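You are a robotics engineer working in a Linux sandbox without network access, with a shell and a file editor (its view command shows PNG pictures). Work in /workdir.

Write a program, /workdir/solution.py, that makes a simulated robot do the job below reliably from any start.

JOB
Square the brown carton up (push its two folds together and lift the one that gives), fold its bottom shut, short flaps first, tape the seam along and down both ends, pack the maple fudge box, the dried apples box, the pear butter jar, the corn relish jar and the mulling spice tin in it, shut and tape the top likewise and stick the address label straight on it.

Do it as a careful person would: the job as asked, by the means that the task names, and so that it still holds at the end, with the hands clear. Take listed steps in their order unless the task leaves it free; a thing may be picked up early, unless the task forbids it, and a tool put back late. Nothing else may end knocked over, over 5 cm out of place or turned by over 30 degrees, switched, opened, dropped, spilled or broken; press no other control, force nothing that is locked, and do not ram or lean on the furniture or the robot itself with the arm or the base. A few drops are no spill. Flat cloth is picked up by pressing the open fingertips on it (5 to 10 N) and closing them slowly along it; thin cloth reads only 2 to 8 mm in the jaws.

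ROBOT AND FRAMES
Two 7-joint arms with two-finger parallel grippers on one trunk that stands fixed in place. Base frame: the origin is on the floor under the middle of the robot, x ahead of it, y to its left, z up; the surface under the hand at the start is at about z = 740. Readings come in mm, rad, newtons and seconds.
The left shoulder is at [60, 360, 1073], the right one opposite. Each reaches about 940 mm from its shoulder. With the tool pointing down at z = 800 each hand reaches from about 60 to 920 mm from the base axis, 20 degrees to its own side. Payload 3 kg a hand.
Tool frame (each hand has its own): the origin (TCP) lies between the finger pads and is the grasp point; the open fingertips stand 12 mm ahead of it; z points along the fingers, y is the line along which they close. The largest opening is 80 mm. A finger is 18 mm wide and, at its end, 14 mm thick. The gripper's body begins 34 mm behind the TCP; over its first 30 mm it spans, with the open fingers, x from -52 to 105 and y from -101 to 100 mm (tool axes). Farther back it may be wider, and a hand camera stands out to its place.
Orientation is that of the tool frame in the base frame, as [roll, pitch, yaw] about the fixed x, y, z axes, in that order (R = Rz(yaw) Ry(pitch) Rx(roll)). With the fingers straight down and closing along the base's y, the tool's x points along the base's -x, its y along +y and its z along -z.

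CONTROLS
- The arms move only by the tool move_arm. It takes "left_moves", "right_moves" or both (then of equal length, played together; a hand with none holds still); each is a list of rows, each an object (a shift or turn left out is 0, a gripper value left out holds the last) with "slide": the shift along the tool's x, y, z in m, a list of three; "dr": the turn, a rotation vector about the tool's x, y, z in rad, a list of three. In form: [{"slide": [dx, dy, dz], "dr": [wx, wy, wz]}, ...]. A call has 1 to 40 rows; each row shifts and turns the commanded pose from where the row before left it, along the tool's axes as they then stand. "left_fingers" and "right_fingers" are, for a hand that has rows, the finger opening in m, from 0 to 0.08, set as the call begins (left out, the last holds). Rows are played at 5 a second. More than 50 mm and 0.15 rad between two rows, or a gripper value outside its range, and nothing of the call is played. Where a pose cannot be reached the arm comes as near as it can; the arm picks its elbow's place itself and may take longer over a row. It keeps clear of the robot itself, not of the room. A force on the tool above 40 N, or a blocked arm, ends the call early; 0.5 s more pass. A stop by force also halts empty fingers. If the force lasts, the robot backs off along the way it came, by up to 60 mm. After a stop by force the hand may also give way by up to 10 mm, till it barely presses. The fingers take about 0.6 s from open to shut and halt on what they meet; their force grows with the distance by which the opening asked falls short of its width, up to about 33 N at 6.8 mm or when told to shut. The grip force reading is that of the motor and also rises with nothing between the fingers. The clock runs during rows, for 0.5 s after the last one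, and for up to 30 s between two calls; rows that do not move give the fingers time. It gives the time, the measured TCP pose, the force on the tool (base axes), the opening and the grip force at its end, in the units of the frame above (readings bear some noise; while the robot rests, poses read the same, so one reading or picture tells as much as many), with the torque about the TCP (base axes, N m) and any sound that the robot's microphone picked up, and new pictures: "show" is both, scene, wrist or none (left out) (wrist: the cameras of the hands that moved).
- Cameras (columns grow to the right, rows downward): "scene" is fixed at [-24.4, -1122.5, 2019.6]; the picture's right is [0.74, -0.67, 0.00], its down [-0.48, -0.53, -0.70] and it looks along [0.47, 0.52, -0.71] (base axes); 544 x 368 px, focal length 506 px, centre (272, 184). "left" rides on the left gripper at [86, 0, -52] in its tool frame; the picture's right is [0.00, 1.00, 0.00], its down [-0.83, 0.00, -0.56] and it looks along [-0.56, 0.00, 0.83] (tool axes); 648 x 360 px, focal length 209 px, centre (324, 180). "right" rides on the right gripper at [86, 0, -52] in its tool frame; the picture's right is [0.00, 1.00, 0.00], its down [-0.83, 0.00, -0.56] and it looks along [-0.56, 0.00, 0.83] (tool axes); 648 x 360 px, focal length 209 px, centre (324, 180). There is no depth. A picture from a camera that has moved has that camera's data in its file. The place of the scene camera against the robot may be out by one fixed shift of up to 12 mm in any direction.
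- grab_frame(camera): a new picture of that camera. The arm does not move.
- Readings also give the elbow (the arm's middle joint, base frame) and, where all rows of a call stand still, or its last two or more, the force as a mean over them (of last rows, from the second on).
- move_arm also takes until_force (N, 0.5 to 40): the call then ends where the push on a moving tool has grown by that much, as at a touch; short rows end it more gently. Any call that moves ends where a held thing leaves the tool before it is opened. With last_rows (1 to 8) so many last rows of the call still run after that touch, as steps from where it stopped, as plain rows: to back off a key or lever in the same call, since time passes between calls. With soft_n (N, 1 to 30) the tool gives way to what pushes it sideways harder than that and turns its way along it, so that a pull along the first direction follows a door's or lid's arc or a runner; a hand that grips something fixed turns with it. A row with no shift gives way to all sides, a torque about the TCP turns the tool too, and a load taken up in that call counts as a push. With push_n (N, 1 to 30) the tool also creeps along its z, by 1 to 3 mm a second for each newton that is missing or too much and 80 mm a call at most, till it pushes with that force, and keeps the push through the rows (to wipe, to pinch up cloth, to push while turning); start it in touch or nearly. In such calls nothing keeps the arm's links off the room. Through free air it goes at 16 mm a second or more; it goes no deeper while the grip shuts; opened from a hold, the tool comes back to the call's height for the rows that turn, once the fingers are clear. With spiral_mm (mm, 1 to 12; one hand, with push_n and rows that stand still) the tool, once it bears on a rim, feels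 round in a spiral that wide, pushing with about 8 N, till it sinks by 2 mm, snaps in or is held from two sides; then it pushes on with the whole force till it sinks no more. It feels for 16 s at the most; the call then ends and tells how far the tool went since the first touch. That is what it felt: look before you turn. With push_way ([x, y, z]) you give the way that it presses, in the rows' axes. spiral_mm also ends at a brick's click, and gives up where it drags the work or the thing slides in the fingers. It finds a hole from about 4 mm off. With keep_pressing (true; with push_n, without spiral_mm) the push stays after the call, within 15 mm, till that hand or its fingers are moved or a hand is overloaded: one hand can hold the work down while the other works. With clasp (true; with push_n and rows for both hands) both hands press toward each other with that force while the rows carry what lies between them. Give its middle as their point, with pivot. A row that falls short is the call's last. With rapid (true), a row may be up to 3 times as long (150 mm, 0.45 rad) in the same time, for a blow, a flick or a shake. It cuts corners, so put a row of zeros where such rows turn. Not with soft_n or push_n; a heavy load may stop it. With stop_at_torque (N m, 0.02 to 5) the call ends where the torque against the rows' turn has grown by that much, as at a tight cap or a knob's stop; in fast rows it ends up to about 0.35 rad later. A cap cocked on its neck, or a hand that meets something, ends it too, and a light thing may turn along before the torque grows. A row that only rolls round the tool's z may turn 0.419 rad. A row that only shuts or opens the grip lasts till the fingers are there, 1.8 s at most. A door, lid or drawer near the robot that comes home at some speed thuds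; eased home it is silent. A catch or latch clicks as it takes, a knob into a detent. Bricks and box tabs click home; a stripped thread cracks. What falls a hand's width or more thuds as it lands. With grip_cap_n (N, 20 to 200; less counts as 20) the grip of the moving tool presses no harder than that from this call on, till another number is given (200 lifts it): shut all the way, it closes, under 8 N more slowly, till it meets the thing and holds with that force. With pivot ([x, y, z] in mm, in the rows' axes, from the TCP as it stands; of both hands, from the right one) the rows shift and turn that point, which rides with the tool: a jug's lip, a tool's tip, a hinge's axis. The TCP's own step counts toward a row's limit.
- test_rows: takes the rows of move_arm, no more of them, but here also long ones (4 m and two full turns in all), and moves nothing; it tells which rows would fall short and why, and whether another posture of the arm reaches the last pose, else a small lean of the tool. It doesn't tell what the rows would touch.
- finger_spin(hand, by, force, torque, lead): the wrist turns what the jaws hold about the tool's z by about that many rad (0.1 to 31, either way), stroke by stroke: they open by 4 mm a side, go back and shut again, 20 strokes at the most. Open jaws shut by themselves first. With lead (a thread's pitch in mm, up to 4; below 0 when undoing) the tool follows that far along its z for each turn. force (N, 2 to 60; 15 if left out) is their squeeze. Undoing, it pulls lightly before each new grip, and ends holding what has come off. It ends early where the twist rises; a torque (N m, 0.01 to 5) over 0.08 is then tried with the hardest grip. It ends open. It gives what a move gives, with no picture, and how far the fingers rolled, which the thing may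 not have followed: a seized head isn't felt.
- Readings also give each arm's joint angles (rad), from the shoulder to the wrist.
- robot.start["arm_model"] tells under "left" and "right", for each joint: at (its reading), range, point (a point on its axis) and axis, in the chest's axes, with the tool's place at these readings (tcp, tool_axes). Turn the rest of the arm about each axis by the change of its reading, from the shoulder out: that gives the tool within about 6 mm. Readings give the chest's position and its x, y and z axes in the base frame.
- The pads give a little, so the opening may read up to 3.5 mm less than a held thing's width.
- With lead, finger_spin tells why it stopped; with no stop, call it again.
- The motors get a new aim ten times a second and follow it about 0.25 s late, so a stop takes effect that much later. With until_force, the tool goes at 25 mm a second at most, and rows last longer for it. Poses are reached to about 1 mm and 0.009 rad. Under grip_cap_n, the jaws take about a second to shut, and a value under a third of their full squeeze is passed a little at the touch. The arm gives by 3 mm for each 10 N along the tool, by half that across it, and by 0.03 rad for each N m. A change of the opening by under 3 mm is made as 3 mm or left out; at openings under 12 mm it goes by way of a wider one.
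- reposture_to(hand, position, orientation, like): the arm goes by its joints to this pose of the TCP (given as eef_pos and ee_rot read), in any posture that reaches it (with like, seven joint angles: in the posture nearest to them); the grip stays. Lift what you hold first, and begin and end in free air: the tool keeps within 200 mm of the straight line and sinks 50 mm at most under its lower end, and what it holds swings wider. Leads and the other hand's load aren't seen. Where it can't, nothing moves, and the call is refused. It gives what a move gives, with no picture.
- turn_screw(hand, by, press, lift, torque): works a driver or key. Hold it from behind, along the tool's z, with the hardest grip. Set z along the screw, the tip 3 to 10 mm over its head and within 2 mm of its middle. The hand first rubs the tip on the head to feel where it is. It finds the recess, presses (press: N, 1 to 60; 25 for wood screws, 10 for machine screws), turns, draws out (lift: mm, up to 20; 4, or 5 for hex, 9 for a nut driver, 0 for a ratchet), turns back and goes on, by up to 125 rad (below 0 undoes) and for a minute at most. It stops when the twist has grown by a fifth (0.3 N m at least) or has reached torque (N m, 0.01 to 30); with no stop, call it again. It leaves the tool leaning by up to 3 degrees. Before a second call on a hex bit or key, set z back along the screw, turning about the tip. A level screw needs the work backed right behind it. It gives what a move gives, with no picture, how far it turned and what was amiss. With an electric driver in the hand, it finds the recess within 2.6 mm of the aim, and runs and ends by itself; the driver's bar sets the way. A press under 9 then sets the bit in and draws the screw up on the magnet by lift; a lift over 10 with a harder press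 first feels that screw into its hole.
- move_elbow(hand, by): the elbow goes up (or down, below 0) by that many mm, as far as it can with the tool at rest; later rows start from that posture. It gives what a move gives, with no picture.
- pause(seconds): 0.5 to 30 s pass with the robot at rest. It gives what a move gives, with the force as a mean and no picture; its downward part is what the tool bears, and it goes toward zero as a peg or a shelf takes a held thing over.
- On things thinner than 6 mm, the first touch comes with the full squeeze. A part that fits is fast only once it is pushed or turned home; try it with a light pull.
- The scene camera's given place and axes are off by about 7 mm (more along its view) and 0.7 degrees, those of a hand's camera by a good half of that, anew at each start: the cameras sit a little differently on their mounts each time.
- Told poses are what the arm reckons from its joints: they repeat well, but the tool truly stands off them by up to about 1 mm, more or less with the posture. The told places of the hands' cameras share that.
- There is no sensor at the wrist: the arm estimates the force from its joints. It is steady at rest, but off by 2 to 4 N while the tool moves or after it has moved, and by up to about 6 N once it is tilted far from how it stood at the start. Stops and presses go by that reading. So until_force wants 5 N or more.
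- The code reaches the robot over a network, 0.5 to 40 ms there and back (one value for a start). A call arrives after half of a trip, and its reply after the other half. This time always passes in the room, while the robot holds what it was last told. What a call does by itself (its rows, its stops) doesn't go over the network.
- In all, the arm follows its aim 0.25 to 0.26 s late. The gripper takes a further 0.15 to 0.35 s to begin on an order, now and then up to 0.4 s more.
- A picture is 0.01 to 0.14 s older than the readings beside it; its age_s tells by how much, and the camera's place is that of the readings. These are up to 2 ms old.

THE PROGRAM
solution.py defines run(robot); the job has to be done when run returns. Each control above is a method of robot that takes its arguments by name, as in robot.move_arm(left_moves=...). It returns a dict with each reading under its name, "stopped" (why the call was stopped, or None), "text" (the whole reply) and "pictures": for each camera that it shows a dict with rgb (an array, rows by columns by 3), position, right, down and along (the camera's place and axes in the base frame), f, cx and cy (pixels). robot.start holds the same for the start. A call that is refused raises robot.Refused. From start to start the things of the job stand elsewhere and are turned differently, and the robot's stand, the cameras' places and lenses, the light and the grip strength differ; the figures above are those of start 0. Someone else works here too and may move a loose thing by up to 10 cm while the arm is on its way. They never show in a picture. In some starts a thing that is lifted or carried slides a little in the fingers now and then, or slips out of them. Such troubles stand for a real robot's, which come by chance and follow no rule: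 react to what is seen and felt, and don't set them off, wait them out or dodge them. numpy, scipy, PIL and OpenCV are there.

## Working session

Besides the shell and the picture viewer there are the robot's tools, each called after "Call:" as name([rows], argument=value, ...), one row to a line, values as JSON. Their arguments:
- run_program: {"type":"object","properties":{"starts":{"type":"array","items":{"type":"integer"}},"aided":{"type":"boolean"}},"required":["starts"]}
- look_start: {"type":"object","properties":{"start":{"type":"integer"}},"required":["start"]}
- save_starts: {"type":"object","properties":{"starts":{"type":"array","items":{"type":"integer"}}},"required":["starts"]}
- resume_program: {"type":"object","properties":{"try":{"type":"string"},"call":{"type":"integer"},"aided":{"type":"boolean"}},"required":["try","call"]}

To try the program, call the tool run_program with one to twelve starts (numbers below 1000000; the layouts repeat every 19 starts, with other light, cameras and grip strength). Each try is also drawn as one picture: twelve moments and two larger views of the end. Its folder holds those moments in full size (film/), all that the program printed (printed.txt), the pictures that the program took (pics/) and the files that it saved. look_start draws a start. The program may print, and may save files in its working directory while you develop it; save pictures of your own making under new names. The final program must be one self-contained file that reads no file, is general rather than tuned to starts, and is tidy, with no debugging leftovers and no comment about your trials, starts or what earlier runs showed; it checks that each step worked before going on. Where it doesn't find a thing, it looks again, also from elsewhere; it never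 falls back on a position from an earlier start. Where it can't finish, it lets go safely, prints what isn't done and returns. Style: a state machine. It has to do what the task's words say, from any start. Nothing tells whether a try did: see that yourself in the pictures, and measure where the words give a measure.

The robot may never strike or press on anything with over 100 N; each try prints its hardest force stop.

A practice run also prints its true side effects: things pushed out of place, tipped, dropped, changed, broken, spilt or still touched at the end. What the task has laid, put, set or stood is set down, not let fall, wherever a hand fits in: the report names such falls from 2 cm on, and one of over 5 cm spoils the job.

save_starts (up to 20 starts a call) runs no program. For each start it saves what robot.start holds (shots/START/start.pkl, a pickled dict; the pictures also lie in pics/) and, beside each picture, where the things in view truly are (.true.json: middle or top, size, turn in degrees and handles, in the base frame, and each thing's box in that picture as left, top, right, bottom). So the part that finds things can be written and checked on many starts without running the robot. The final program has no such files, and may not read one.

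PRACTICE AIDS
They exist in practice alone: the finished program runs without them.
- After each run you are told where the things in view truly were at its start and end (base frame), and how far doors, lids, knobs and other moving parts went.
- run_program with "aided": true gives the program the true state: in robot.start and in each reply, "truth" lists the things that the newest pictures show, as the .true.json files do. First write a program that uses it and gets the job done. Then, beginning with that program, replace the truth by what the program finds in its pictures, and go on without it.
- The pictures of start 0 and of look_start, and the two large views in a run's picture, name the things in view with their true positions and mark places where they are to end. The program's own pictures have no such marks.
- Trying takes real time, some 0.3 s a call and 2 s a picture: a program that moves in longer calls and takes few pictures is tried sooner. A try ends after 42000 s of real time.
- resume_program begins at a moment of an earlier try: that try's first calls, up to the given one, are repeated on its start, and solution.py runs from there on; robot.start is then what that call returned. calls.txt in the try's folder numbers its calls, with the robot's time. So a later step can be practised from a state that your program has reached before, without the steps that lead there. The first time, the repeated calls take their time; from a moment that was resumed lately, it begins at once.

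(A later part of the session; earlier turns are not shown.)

```bash
cd /workdir && ls && cat src/10_geom.py src/20_motion.py src/dbg.py && cat e6.py e1.py
```

```text
base0.py
dev.py
e0.py
e1.py
e2.py
e3.py
e4.py
e5.py
e6.py
ex.py
fake.py
lay.py
mk.sh
off.py
pics
runs
shots
solution.py
src
start0
strip.py
v
vw.py
import math

import cv2
import numpy as np
from scipy import ndimage, optimize
from scipy.spatial.transform import Rotation

LEFT, RIGHT = "left", "right"
HANDS = (LEFT, RIGHT)
EX, EY, EZ = np.eye(3)


# ---------------------------------------------------------------- geometry

def vec(*values):
    return np.array(values, float)


def unit(v):
    v = np.asarray(v, float)
    return v / np.linalg.norm(v)


def turn(axis, degrees):
    """Rotation matrix about an axis."""
    return Rotation.from_rotvec(unit(axis) * math.radians(degrees)).as_matrix()


def heading(degrees):
    """Level unit vector at this yaw."""
    return vec(math.cos(math.radians(degrees)), math.sin(math.radians(degrees)), 0)


def yaw_of(v):
    return math.degrees(math.atan2(v[1], v[0]))


def wrap(degrees, period=360.0):
    return (degrees + period / 2) % period - period / 2


def axes(z, x=None, y=None):
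    """Tool axes from the fingers' direction and a hint for x or y."""
    z = unit(z)
    if x is None:
        x = np.cross(y, z)
    x = np.asarray(x, float)
    x = unit(x - z * (x @ z))
    return np.column_stack([x, np.cross(z, x), z])


def down(yaw=0.0):
    """Fingers straight down, the camera looking toward this yaw."""
    return axes(-EZ, -heading(yaw))


class Pose:
    """A rigid frame: origin p in mm and axes R."""

    def __init__(self, p=(0, 0, 0), R=np.eye(3)):
        self.p = np.array(p, float)
        self.R = np.array(R, float)

    def __matmul__(self, other):
        if isinstance(other, Pose):
            return Pose(self.p + self.R @ other.p, self.R @ other.R)
        return np.asarray(other, float) @ self.R.T + self.p

    def inv(self):
        return Pose(-self.R.T @ self.p, self.R.T)

    def at(self, *point):
        return self @ vec(*point)

    def moved(self, shift):
        return Pose(self.p + shift, self.R)

    def ahead(self, mm):
        return self.moved(self.R[:, 2] * mm)

    def raised(self, z):
        return Pose((self.p[0], self.p[1], z), self.R)

    def swung(self, centre, axis, degrees):
        R = turn(axis, degrees)
        return Pose(centre + R @ (self.p - centre), R @ self.R)

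    def gap(self, other):
        """Distance in mm and angle in degrees to another pose."""
        angle = Rotation.from_matrix(self.R.T @ other.R).magnitude()
        return float(np.linalg.norm(self.p - other.p)), math.degrees(angle)

    def toward(self, other, share):
        rotvec = Rotation.from_matrix(self.R.T @ other.R).as_rotvec()
        R = self.R @ Rotation.from_rotvec(rotvec * share).as_matrix()
        return Pose(self.p + (other.p - self.p) * share, R)

    @property
    def yaw(self):
        return yaw_of(self.R[:, 0])


def level(x, y, z, yaw):
    return Pose((x, y, z), turn(EZ, yaw))


class Chain:
    """Kinematics of one arm, from the model that the robot gives."""

    def __init__(self, model, chest):
        self.rest = np.array(model["at"])
        self.low, self.high = np.array(model["range"]).T
        self.points = chest @ np.array(model["point"])
        self.axes = np.array([unit(chest.R @ a) for a in model["axis"]])
        tool = Rotation.from_matrix(np.array(model["tool_axes"]).T).as_matrix()
        self.tool = chest @ Pose(model["tcp"], tool)

    def forward(self, q):
        """Tool pose, joint points and joint axes at these angles."""
        turns = Rotation.from_rotvec(self.axes * (q - self.rest)[:, None]).as_matrix()
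        R, p = np.eye(3), np.zeros(3)
        points, joint_axes = np.empty((7, 3)), np.empty((7, 3))
        for i in range(7):
            points[i], joint_axes[i] = R @ self.points[i] + p, R @ self.axes[i]
            R = R @ turns[i]
            p = points[i] - R @ self.points[i]
        return Pose(p, R) @ self.tool, points, joint_axes

    def solve(self, goal, q, margin=0.06, rounds=40):
        """Joint angles near q that reach the goal, or None."""
        q = np.array(q, float)
        low, high = self.low + margin, self.high - margin
        high[3], low[3] = self.high[3] - margin, 0.55
        for _ in range(rounds):
            tool, points, joint_axes = self.forward(q)
            twist = Rotation.from_matrix(goal.R @ tool.R.T).as_rotvec()
            error = np.r_[(goal.p - tool.p) / 300, twist]
            if np.abs(error).max() < 2e-3:
                return q
            J = np.vstack([np.cross(joint_axes, tool.p - points).T / 300, joint_axes.T])
            for _ in range(2):
                step = J.T @ np.linalg.solve(J @ J.T + 2e-3 * np.eye(6), error)
                J = J * ~(((q <= low) & (step < 0)) | ((q >= high) & (step > 0)))
            q = np.clip(q + step * min(1, 0.4 / max(np.abs(step).max(), 1e-9)), low, high)
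        return None


# ---------------------------------------------------------------- motion

class Trouble(Exception):
    """A step did not work and the job cannot go on as planned."""


class Body:
    """The robot's two arms, moved along poses given in the base frame."""

    def __init__(self, robot):
        self.robot = robot
        self.state = robot.start
        self.aim = {hand: self.pose(hand) for hand in HANDS}
        model = robot.start.get("arm_model") or ARM_MODEL
        chest = Pose(robot.start["chest position"])
        self.chain = {hand: Chain(model[hand], chest) for hand in HANDS}

    def pose(self, hand):
        R = Rotation.from_euler("xyz", self.state[hand + "_ee_rot"]).as_matrix()
        return Pose(self.state[hand + "_eef_pos"], R)

    def force(self, hand):
        return np.array(self.state[hand + "_contact_force"])

    def width(self, hand):
        return self.state[hand + "_width"]

    def joints(self, hand):
        return np.array(self.state[hand + "_joint angles"])

    def play(self, tracks, fingers=None, **options):
        """Plays one pose per row for each hand; tells whether all rows ran."""
        count = len(next(iter(tracks.values())))
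        for first in range(0, count, 40):
            call = dict(options)
            for hand, poses in tracks.items():
                rows, last = [], self.aim[hand]
                for pose in poses[first:first + 40]:
                    step = last.inv() @ pose
                    rows.append({"slide": (step.p / 1000).tolist(),
                                 "dr": Rotation.from_matrix(step.R).as_rotvec().tolist()})
                    last = pose
                call[hand + "_moves"] = rows
                self.aim[hand] = last
                if fingers and hand in fingers and first == 0:
                    call[hand + "_fingers"] = fingers[hand] / 1000
            self.state = self.robot.move_arm(**call)
            short = "short" in self.state["text"]
            log_call(self, tracks)
            if self.state["stopped"] or short:
                for hand in tracks:
                    self.aim[hand] = self.pose(hand)
                return False
        return True

    def follow(self, paths, step=30.0, swing=6.0, **options):
        """Moves hands through equally many waypoints, at most step mm a row."""
        tracks = {hand: [] for hand in paths}
        last = {hand: self.aim[hand] for hand in paths}
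        for waypoints in zip(*paths.values()):
            gaps = [last[hand].gap(pose) for hand, pose in zip(paths, waypoints)]
            rows = max(1, *(math.ceil(max(mm / step, deg / swing) - 1e-6) for mm, deg in gaps))
            for hand, pose in zip(paths, waypoints):
                tracks[hand] += [last[hand].toward(pose, (i + 1) / rows) for i in range(rows)]
                last[hand] = pose
        return self.play(tracks, **options)

    def go(self, hand, *poses, opening=None, **options):
        fingers = None if opening is None else {hand: opening}
        return self.follow({hand: poses}, fingers=fingers, **options)

    def repose(self, hand, pose, like):
        """Goes to a pose by the joints, ending in a posture near the given one."""
        self.state = self.robot.reposture_to(
            hand=hand, position=pose.p.tolist(), like=[float(a) for a in like],
            orientation=Rotation.from_matrix(pose.R).as_euler("xyz").tolist())
        self.aim[hand] = self.pose(hand)
        log_call(self, [hand])

    def grip(self, hand, opening, rows=3, **options):
        self.play({hand: [self.aim[hand]] * rows}, {hand: opening}, **options)
        return self.width(hand)

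    def picture(self, camera):
        reply = self.robot.grab_frame(camera=camera)
        log_picture(self, reply, camera)
        return reply["pictures"][camera]


# ---------------------------------------------------------------- debugging
ARM_MODEL = {'left': {'at': [0.31067, 0.21049, 0.08116, 1.94622, -0.02042, 0.98646, 0.40038], 'range': [[-2.86234, 2.86234], [-1.72788, 1.72788], [-2.86234, 2.86234], [0.10472, 3.03687], [-2.86234, 2.86234], [-0.57596, 3.12414], [-3.64774, 2.07694]], 'point': [[60.0, 360.0, 0.0], [60.0, 360.0, 0.0], [122.9, 339.8, 309.0], [197.4, 308.9, 291.8], [534.7, 167.6, 148.5], [534.7, 167.6, 148.5], [615.6, 133.3, 41.5]], 'axis': [[0.0, 0.0, -1.0], [0.3056, 0.9521, 0.0], [-0.199, 0.0639, -0.9779], [0.3801, 0.9248, -0.0169], [-0.7675, 0.3255, 0.5523], [0.3905, 0.9206, 0.0001], [0.0007, -0.0004, 1.0]], 'slides': [False, False, False, False, False, False, False], 'tcp': [615.6, 133.4, -58.5], 'tool_axes': [[-1.0, 0.0008, 0.0007], [0.0008, 1.0, 0.0004], [-0.0007, 0.0004, -1.0]]}, 'right': {'at': [-0.13107, -0.07645, 0.02286, 2.289, 0.00262, 0.92904, -0.10856], 'range': [[-2.86234, 2.86234], [-1.72788, 1.72788], [-2.86234, 2.86234], [0.10472, 3.03687], [-2.86234, 2.86234], [-0.57596, 3.12414], [-3.64774, 2.07694]], 'point': [[60.0, -360.0, 0.0], [60.0, -360.0, 0.0], [36.1, -356.8, 315.1], [117.8, -365.7, 321.4], [472.7, -404.6, 157.6], [472.7, -404.6, 157.6], [560.2, -414.2, 50.6]], 'axis': [[0.0, 0.0, 1.0], [0.1308, 0.9914, 0.0], [-0.0757, 0.01, 0.9971], [0.1081, 0.9941, -0.0017], [0.7963, -0.0876, -0.5985], [0.1096, 0.994, 0.0003], [0.0002, 0.0003, -1.0]], 'slides': [False, False, False, False, False, False, False], 'tcp': [560.2, -414.2, -49.4], 'tool_axes': [[-1.0, 0.0012, -0.0002], [0.0012, 1.0, 0.0003], [0.0002, 0.0003, -1.0]]}}
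np.set_printoptions(precision=1, suppress=True, linewidth=200)
TRUTH = {}
NCALL = [0]
def log(*a):
    with open("log.txt", "a") as f: print(*a, file=f)
def say(*a):
    log(*a); print(*a)
def log_call(b, tracks):
    s = b.state; NCALL[0] += 1
    out = "  #%d t=%.0f" % (NCALL[0], s["time_s"])
    for h in tracks:
        e = b.pose(h).p - b.aim[h].p
        out += " %s%s e%s/%.1f F%s w%.1f" % (h[0].upper(), np.round(b.pose(h).p).astype(int), e, b.pose(h).gap(b.aim[h])[1], b.force(h), b.width(h))
    known = ("time_s", "left_", "right_", "chest", "left joints", "right joints")
    extra = [l for l in s["text"].split("\n") if not l.startswith(known)]
    extra = " | ".join(l for l in extra if not l.startswith("stops so far"))[:230]
    log(out, extra)
    if extra == "heard: rip": print("   rip")
    elif extra and "as much as was asked" not in extra: print(out, extra)
    for t in s.get("truth", []): TRUTH[t["name"]] = t
def log_picture(b, reply, camera):
    NCALL[0] += 1
    log("  #%d picture %s" % (NCALL[0], camera))
    for t in reply.get("truth", []): TRUTH[t["name"]] = t
    b.seen = {t["name"]: t for t in reply.get("truth", [])}
def short(n):
    w = n.split()[2:]
    return ("k" if w[0] == "back" else w[0][0]) + w[1][0]
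def tell(b, tag, *cams):
    seen = {}
    for cam in cams or ("scene",):
        b.picture(cam); seen.update(b.seen)
    c = seen.get("brown carton", {})
    say("#%d" % NCALL[0], tag, [int(v) for v in c.get("centre", [])], c.get("yaw"), c.get("tilt"), " ".join(sorted("%s=%d" % (short(n), t["now"]) for n, t in seen.items() if "now" in t)))
def nip(F,s,h,pitch,side=1):
    """F: x along the label; the fingertips s along and h above F; camera on the left for side=1"""
    z=F.R[:,0]*math.cos(math.radians(pitch))-EZ*math.sin(math.radians(pitch))
    return place((0,0,12),axes(z,x=F.R[:,1]*side),F.at(s,0,h))
def lab(b,tag,*cams):
    for c in cams:
        b.picture(c); t=b.seen.get('address label'); say('#%d'%NCALL[0],tag,t and (t['centre'],t['yaw'],t['tilt'],t['size']),b.force(LEFT),b.width(LEFT))
def run(robot):
    global B,top
    b=start(robot); B=level(642,-101.5,740,163); top=114.75
    L=level(881,99,815,-22)@Pose((-57,0,0))
    b.go(RIGHT,Pose((680,-300,1050),down(90)))
    b.follow({RIGHT:[lookat(L.at(10,-230,90),L.at(10,0,10),(0,0,1))],LEFT:[nip(L,-50,90,45)]},fingers={LEFT:20,RIGHT:80}); sync(b,LEFT); lab(b,'',RIGHT)
    b.go(LEFT,nip(L,-8,18,40),nip(L,13,0,40),step=5); lab(b,'in',RIGHT,LEFT)
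    b.grip(LEFT,0); lab(b,'shut',RIGHT)
    for p in (30,60,95):
        b.go(LEFT,nip(L,23+p-(11+p)*0.5,(11+p)*0.866,40),step=4); lab(b,'peel %d'%p,RIGHT)
    b.go(LEFT,nip(L,40,130,40),step=6); lab(b,'free',RIGHT,LEFT)
```

Call:
resume_program(try="054_start9", call=342, aided=true)

```text
start 9: the program ran to its end; ended at 709 s after 17 calls; force stops 0; side effects: parcel label is still touched; dried apples box was let fall 3 cm into its place; pear butter jar was let fall 3 cm into its place; mulling spice tin was let fall 3 cm into its place; picture: runs/055_start9/film.png
truly, at the start (base frame, mm): brown carton middle [727.0, -182.0, 742.0], turned -106.0 degrees; maple fudge box middle [707.0, 4.0, 758.0], turned 53.0 degrees; brown carton inside top [680.0, -169.0, 818.0], turned -106.0 degrees; dried apples box middle [704.0, 121.0, 762.0], turned 91.0 degrees; pear butter jar middle [726.0, 271.0, 763.0], turned 123.0 degrees; corn relish jar middle [620.0, 98.0, 763.0], turned -109.0 degrees; mulling spice tin middle [610.0, 195.0, 760.0], turned 166.0 degrees; address label middle [881.0, 99.0, 815.0], turned -112.0 degrees; brown carton back bottom flap middle [596.0, -301.0, 751.0], turned to 0.0 degrees (shut 90.0, open 0.0); brown carton back wall middle [687.0, -327.0, 751.0], turned to 178.0 degrees (shut 90.0, open 0.0); brown carton front bottom flap middle [637.0, -157.0, 742.0], turned to 0.0 degrees (shut 90.0, open 0.0); brown carton back top flap middle [777.0, -352.0, 751.0], turned to 0.0 degrees (shut 90.0, open 0.0); brown carton left bottom flap middle [649.0, -129.0, 748.0], turned to 0.0 degrees (shut 90.0, open 0.0); brown carton left wall middle [735.0, -153.0, 748.0], turned to 2.0 degrees (shut 90.0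, open 0.0); label feeder middle [905.0, 89.0, 777.0], turned -112.0 degrees; brown carton front top flap middle [818.0, -208.0, 742.0], turned to 0.0 degrees (shut 90.0, open 0.0)
truly, at the end (base frame, mm): brown carton middle [623.0, -177.0, 797.0], turned 163.0 degrees; maple fudge box middle [683.0, 347.0, 758.0], turned -3.0 degrees; address label middle [891.0, 95.0, 910.0], turned -112.0 degrees; brown carton left top flap middle [707.0, -123.0, 849.0], turned to 90.0 degrees (shut 90.0, open 0.0); brown carton back top flap middle [650.0, -64.0, 853.0], turned to 90.3 degrees (shut 90.0, open 0.0); brown carton back wall middle [661.0, -27.0, 797.0], turned to 92.6 degrees (shut 90.0, open 0.0); brown carton left wall middle [744.0, -132.0, 797.0], turned to 87.4 degrees (shut 90.0, open 0.0); label feeder middle [905.0, 89.0, 777.0], turned -112.0 degrees; brown carton front top flap middle [634.0, -140.0, 853.0], turned to 90.3 degrees (shut 90.0, open 0.0); brown carton back bottom flap middle [650.0, -64.0, 742.0], turned to 90.0 degrees (shut 90.0, open 0.0); brown carton right wall middle [540.0, -72.0, 797.0], turned to 87.4 degrees (shut 90.0, open 0.0)
truly, parts that move: brown carton back bottom flap turns from 90 (shut) to 0 (open) degrees: 0 at the start, 0 to 90 on the way, 90 at the end; brown carton back wall turns from 90 (shut) to 0 (open) degrees: 178 at the start, 92.6 to 178 on the way, 92.6 at the end; brown carton front bottom flap turns from 90 (shut) to 0 (open) degrees: 0 at the start, 0 to 0 on the way, 0 at the end; brown carton back top flap turns from 90 (shut) to 0 (open) degrees: 0 at the start, 0 to 90.3 on the way, 90.3 at the end; brown carton left bottom flap turns from 90 (shut) to 0 (open) degrees: 0 at the start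, 0 to 0 on the way, 0 at the end; brown carton left wall turns from 90 (shut) to 0 (open) degrees: 2 at the start, 2 to 87.4 on the way, 87.4 at the end; brown carton front top flap turns from 90 (shut) to 0 (open) degrees: 0 at the start, 0 to 90.3 on the way, 90.3 at the end; brown carton right top flap turns from 90 (shut) to 0 (open) degrees: 89.7 at the start, 89.7 to 90 on the way, 90 at the end
#3  ([881.0, 99.0, 815.0], -112.0, 0, [76.0, 114.0, 0.0]) [ 0.7  1.  -0.2] 19.7
#5 in ([881.0, 99.0, 815.0], -112.0, 0, [76.0, 114.0, 0.0]) [0.1 0.8 1.2] 19.7
#6 in ([881.0, 99.0, 815.0], -112.0, 0, [76.0, 114.0, 0.0]) [0.1 0.8 1.2] 19.7
#8 shut ([883.0, 98.0, 823.0], -112.0, 0, [76.0, 114.0, 0.0]) [-4.7  2.4 14.1] 2.9
#10 peel 30 ([897.0, 93.0, 837.0], -112.0, 21, [76.0, 114.0, 0.0]) [-0.3  0.4  1.8] 0.3
#12 peel 60 ([905.0, 89.0, 849.0], -112.0, 38, [76.0, 114.0, 0.0]) [-0.2  2.  -0.8] 0.3
#14 peel 95 ([915.0, 85.0, 872.0], -112.0, 51, [76.0, 114.0, 0.0]) [0.1 0.6 0.2] 0.3
#16 free ([891.0, 95.0, 910.0], -112.0, 51, [76.0, 114.0, 0.0]) [ 0.7 -0.2  0.5] 0.3
#17 free ([891.0, 95.0, 910.0], -112.0, 51, [76.0, 114.0, 0.0]) [ 0.7 -0.2  0.5] 0.3
```

```bash
cd /workdir && cat strip.py; ls runs/055_start9/pics; python3 strip.py 55 right 8 0.75 3
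```

```text
#!/usr/bin/env python3
# strip.py run cam n scale cols [crop] [rot]
import sys,glob
from PIL import Image
run,cam,n,sc,cols=sys.argv[1],sys.argv[2],sys.argv[3],float(sys.argv[4]),int(sys.argv[5])
d=sorted(glob.glob(f'/workdir/runs/{run}*'))[-1]
fs=sorted(glob.glob(f'{d}/pics/*{cam}.png'),key=lambda f:(int(f.split('/')[-1].split('_')[0]),f))
if ':' in n: a,b=n.split(':'); fs=fs[int(a) if a else None:int(b) if b else None]
elif ',' in n: fs=[fs[int(k)] for k in n.split(',') if k]
else: fs=fs[-int(n):]
ims=[]
from PIL import ImageDraw
for f in fs:
    im=Image.open(f).convert('RGB')
    if len(sys.argv)>6 and sys.argv[6]!='-': im=im.crop(tuple(map(int,sys.argv[6].split(','))))
    if len(sys.argv)>7: im=im.rotate(180)
    im=im.resize((int(im.width*sc),int(im.height*sc)),Image.LANCZOS); ImageDraw.Draw(im).text((3,3),f.split('/')[-1][:-4],fill=(0,0,255)); ims.append(im)
w=max(i.width for i in ims); h=max(i.height for i in ims)
W=Image.new('RGB',(w*min(cols,len(ims)),h*((len(ims)+cols-1)//cols)))
for j,i in enumerate(ims): W.paste(i,((j%cols)*w,(j//cols)*h))
W.save('/workdir/v/a.png'); print(W.size)
415_right.json
415_right.png
418_right.json
418_right.png
421_right.json
421_right.png
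422_left.json
422_left.png
424_right.json
424_right.png
426_right.json
426_right.png
428_right.json
428_right.png
430_right.json
430_right.png
432_right.json
432_right.png
433_left.json
433_left.pngTraceback (most recent call last):
  File "/workdir/strip.py", line 6, in <module>
    d=sorted(glob.glob(f'/workdir/runs/{run}*'))[-1]
      ~~~~~~~~~~~~~~~~~~~~~~~~~~~~~~~~~~~~~~~~~~^^^^
IndexError: list index out of range
```

View /workdir/v/a.png

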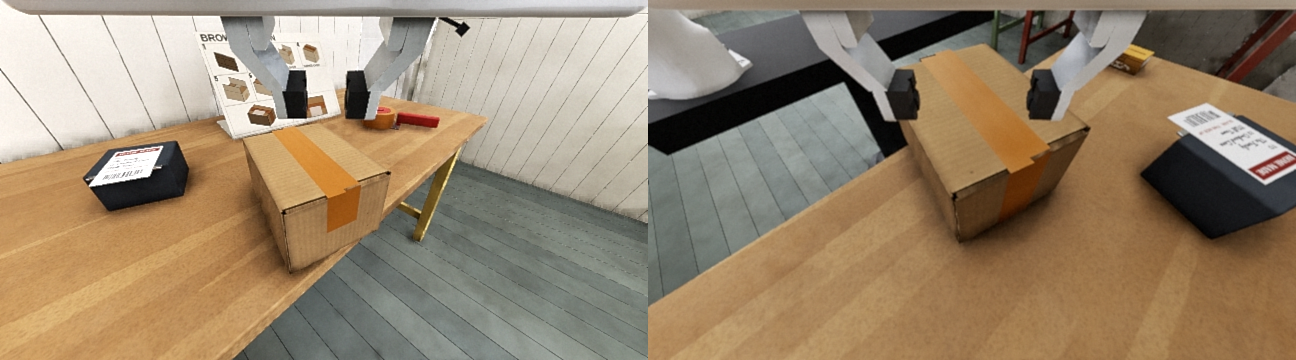

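```bash
cd /workdir && python3 strip.py 055 right 8 1 3 120,40,560,300
```

```text
(1320, 780)
```

View /workdir/v/a.png

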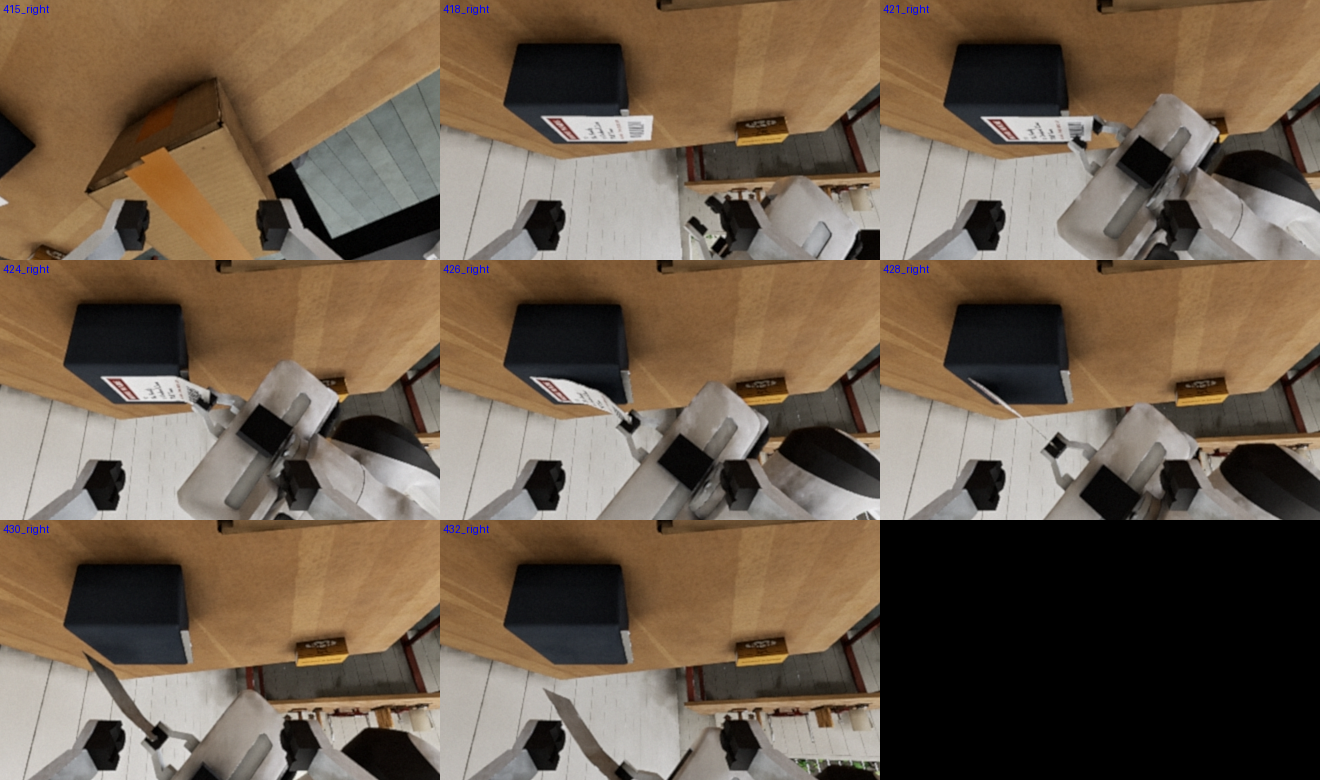

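```bash
cd /workdir && ls v | head -50; cat ex.py e0.py
```

```text
a.png
b.png
s0.png
s1.png

def tp(name):
    t=TRUTH[name]; return level(*t['centre'],t['yaw'])
def tilted(yaw,tilt):
    """camera looks toward yaw, fingers tilted toward yaw by tilt"""
    return turn(np.cross(heading(yaw),EZ),tilt)@down(yaw)
def shift_item(b,h,name,to,yaw=None):
    it=tp(name); y=wrap(it.yaw,180) if 'box' in name else -20
    g=Pose(it.p+vec(0,0,5),down(y))
    b.go(h,g.raised(900),g,opening=80); b.grip(h,0,grip_cap_n=20)
    t=Pose((*to,g.p[2]+1),down(0))
    b.go(h,g.raised(880),t.raised(880),t); b.grip(h,80,grip_cap_n=200); b.go(h,t.raised(900))
def start(robot):
    b=Body(robot)
    for t in robot.start.get('truth',[]): TRUTH[t['name']]=t
    return b
CAMR=np.column_stack([[0,1,0],unit([-.827,0,-.563]),unit([-.563,0,.827])])
def lookat(cam,target,dn):
    al=unit(vec(*target)-cam); dn=vec(*dn); dn=unit(dn-al*(dn@al)); rt=np.cross(dn,al)
    R=np.column_stack([rt,dn,al])@CAMR.T
    return Pose(vec(*cam)-R@vec(86,0,-52),R)
ROLLER=vec(235,-33,0)
GRIP=Pose((48,0,0),down(0))
def gun_at(c,s,lean):
    s=unit(s); u=-EZ*math.cos(math.radians(lean))-s*math.sin(math.radians(lean)); w=np.cross(EZ,s)
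    R=np.column_stack([u,np.cross(w,u),w])
    return Pose(vec(*c)-R@ROLLER,R)@GRIP
def gun_pose():
    t=TRUTH['red tape gun']; return level(*t['handles'][0],t['yaw'])
def show_gun(b,cam):
    b.picture(cam); t=b.seen.get('red tape gun')
    say('#%d gun'%NCALL[0],t and (t['centre'],t['yaw'],t['tilt'],t['handles']), t and (b.pose(RIGHT).inv()@vec(*t['centre']),b.pose(RIGHT).inv()@vec(*t['handles'][0])),b.width(RIGHT),[n for n in b.seen if 'tape' in n])
def drag(b,to):
    c=tp('brown carton'); G=Pose((110,0,0),down(90))
    g=(c@G); t=to@G
    b.go(RIGHT,g.raised(900),g.raised(775),opening=80)
    b.go(RIGHT,g.raised(757),step=4)
    b.go(RIGHT,t.raised(757),step=12,swing=3)
    b.go(RIGHT,t.raised(800))
def place(point,R,at):
    return Pose(vec(*at)-R@vec(*point),R)
def where(tag=''):
    say('     ',' '.join('%s%s'%(short(n),np.array(t['pivot']).astype(int)) for n,t in TRUTH.items() if 'pivot' in t and 'bottom' in n))
def leaning(inward,tilt,roll=0):
    """fingers pointing down and toward inward, camera below/outside; roll turns about the fingers"""
    return tilted(yaw_of(inward),tilt)@turn(EZ,roll)
TIP=(0,0,4)
def short_pose(B,top,end,d,h,tilt=55):
    return place(TIP,leaning(-end*B.R[:,0],tilt),B.at(end*(106.75-d),0,top-4+h))
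def long_pose(B,top,side,d,h,tilt=55,x=0):
    return place(TIP,leaning(-side*B.R[:,1],tilt),B.at(x,side*(76.75-d),top+h))
def rows_for(b,hand,poses):
    rows,last=[],b.aim[hand]
    for P in poses:
        s=last.inv()@P; rows.append({"slide":(s.p/1000).tolist(),"dr":Rotation.from_matrix(s.R).as_rotvec().tolist()}); last=P
    return {hand+'_moves':rows}
def test(b,hand,poses):
    r=b.robot.test_rows(**rows_for(b,hand,poses)); NCALL[0]+=1; say('test:',r['text'][:400])
def gt(b):
    b.picture(RIGHT); t=b.seen.get('red tape gun')
    if t: say('     gun in hand',b.pose(RIGHT).inv()@vec(*t['centre']))
B0=level(644,-110,740,125); B=level(650,-100,740,155); top=186.5
def span(h,y=-42):
    return place((0,0,12),down(yaw_of(B.R[:,1])),B.at(0,y,top+h))
def hook(b,r,x=62,tilt=28):
    s,c=math.sin(math.radians(b)),math.cos(math.radians(b))
    return place((9,0,12),tilted(yaw_of(-B.R[:,0]),tilt),B.at(x,-76.75+r*s-1.75*c+40,top+r*c+1.75*s))
def near(b,r,tilt=78,x=-28):
    s,c=math.sin(math.radians(b)),math.cos(math.radians(b))
    return place((9,0,12),leaning(-B.R[:,1],tilt),B.at(x,76.75-r*s+1.75*c,top+r*c+1.75*s))
def rol(x,h,lean): return gun_at(B.at(x,0,top+h),B.R[:,0],lean)
def tapes(b,*cams):
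    for c in cams:
        b.picture(c); say('  #%d'%NCALL[0],c,[t for n,t in b.seen.items() if 'tape' in n and 'gun' not in n])
def st(b,tag):
    G=b.pose(RIGHT)@GRIP.inv(); say('#%d'%NCALL[0],tag,B.inv()@(G@ROLLER)-vec(0,0,top),B.R.T@b.force(RIGHT),B.R.T@b.force(LEFT),b.width(RIGHT))
def turn_it(b):
    G=lambda F,h: F@Pose((0,76.75,top+h),down(0))
    b.follow({LEFT:[short_pose(B0,top,1,-70,130,30)],RIGHT:[short_pose(B0,top,-1,-50,130,30)]})
    b.go(RIGHT,G(B0,120),opening=40); b.go(RIGHT,G(B0,60),step=15); b.grip(RIGHT,0)
    b.go(RIGHT,G(B0,63),G(B0.toward(B,.5),63),G(B,63),G(B,60),step=10,swing=4); b.grip(RIGHT,40)
    b.go(RIGHT,G(B,120)); tell(b,'turned','scene')
def close_long(b):
    b.follow({LEFT:[span(125).moved(B.R[:,0]*120)],RIGHT:[near(-50,170,40)]},fingers={LEFT:80,RIGHT:70})
    b.follow({LEFT:[span(120),span(55)],RIGHT:[near(-30,100,65),near(-22,72)]})
    b.go(LEFT,span(-6),step=8); tell(b,'span','scene')
    b.go(RIGHT,*[near(*p) for p in ((0,66),(15,64),(30,62),(45,58),(62,52,82),(78,46,86),(94,42,89))],step=5)
    b.go(LEFT,span(60),span(120),step=20)
    b.go(LEFT,hook(-8,125),hook(-14,66))
    b.go(LEFT,*[hook(*p).moved(B.R[:,1]*min(4,p[0]/3)) for p in ((0,64),(20,60),(45,52),(70,44),(92,40))],step=6)
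    P=b.aim[RIGHT].moved(vec(0,0,8)+B.R[:,1]*3); b.go(RIGHT,P,P.moved(B.R[:,1]*70))
    b.go(LEFT,b.aim[LEFT].moved(vec(0,0,-8)),step=4); tell(b,'held','scene',LEFT); say(b.force(LEFT)); where()
def get_gun(b):
    b.go(RIGHT,b.aim[RIGHT].moved(vec(0,-80,120)))
    b.repose(RIGHT,Pose((600,-520,1000),down(0)),np.radians([-10,0,0,130,0,50,-10]))
    b.go(RIGHT,Pose((650,-600,1000),down(0)),opening=55); b.picture(RIGHT)
    G=gun_pose(); g=G@GRIP
    b.go(RIGHT,g.raised(880),g.raised(820)); b.go(RIGHT,g,step=15); b.grip(RIGHT,0)
    b.go(RIGHT,g.raised(790),step=4); b.go(RIGHT,g.raised(850),step=8)
    p1=Pose((650,-520,1060),down(0))
    b.go(RIGHT,p1,step=14,swing=3)
    p2=p1.swung(p1.p,EX,75); b.go(RIGHT,p2,swing=4)
    b.go(RIGHT,rol(-190,30,-15),rol(-140,-55,-22),swing=4,step=16); gt(b)
def true_B(b,end='bottom'):
    global B
    P={short(n):vec(*t['pivot']) for n,t in TRUTH.items() if 'pivot' in t and 'flap' in n}
    e=end[0]; k,f=P['k'+e],P['f'+e]
    y=unit(f-k); x=turn(EZ,-90+2.3)@y; c=(k+f)/2
    if 'l'+e in P and 'r'+e in P and abs(yaw_of(P['l'+e]-P['r'+e])-yaw_of(x))<5: x=unit(P['l'+e]-P['r'+e])
    B=level(c[0],c[1],740,yaw_of(x)); say('B',B.p,B.yaw)
def hold2(h,x=60,y=-62,tilt=55): return place((9,0,12),leaning(B.R[:,1],tilt),B.at(x,y,top+h))
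def pick_gun(b):
    b.go(RIGHT,Pose((650,-600,1000),down(0)),opening=55); b.picture(RIGHT)
    for k in range(3):
        G=gun_pose(); g=G@GRIP
        b.go(RIGHT,g.raised(820),opening=55); b.go(RIGHT,g,step=15); b.grip(RIGHT,0)
        b.go(RIGHT,g.raised(790),step=4); b.go(RIGHT,g.raised(800),step=8)
        b.picture(RIGHT); c=b.pose(RIGHT).inv()@vec(*b.seen['red tape gun']['centre']); say('in hand',c)
        if abs(c[2])<4: break
        b.go(RIGHT,g,step=6); b.grip(RIGHT,55); b.go(RIGHT,g.raised(850)); b.picture(RIGHT)
    p1=Pose((650,-520,1060),down(0))
    b.go(RIGHT,g.raised(850),p1,step=14,swing=3)
    p2=p1.swung(p1.p,EX,75); b.go(RIGHT,p2,swing=4)
    b.go(RIGHT,rol(-190,30,-15),rol(-140,-55,-22),swing=4,step=16); gt(b)
```

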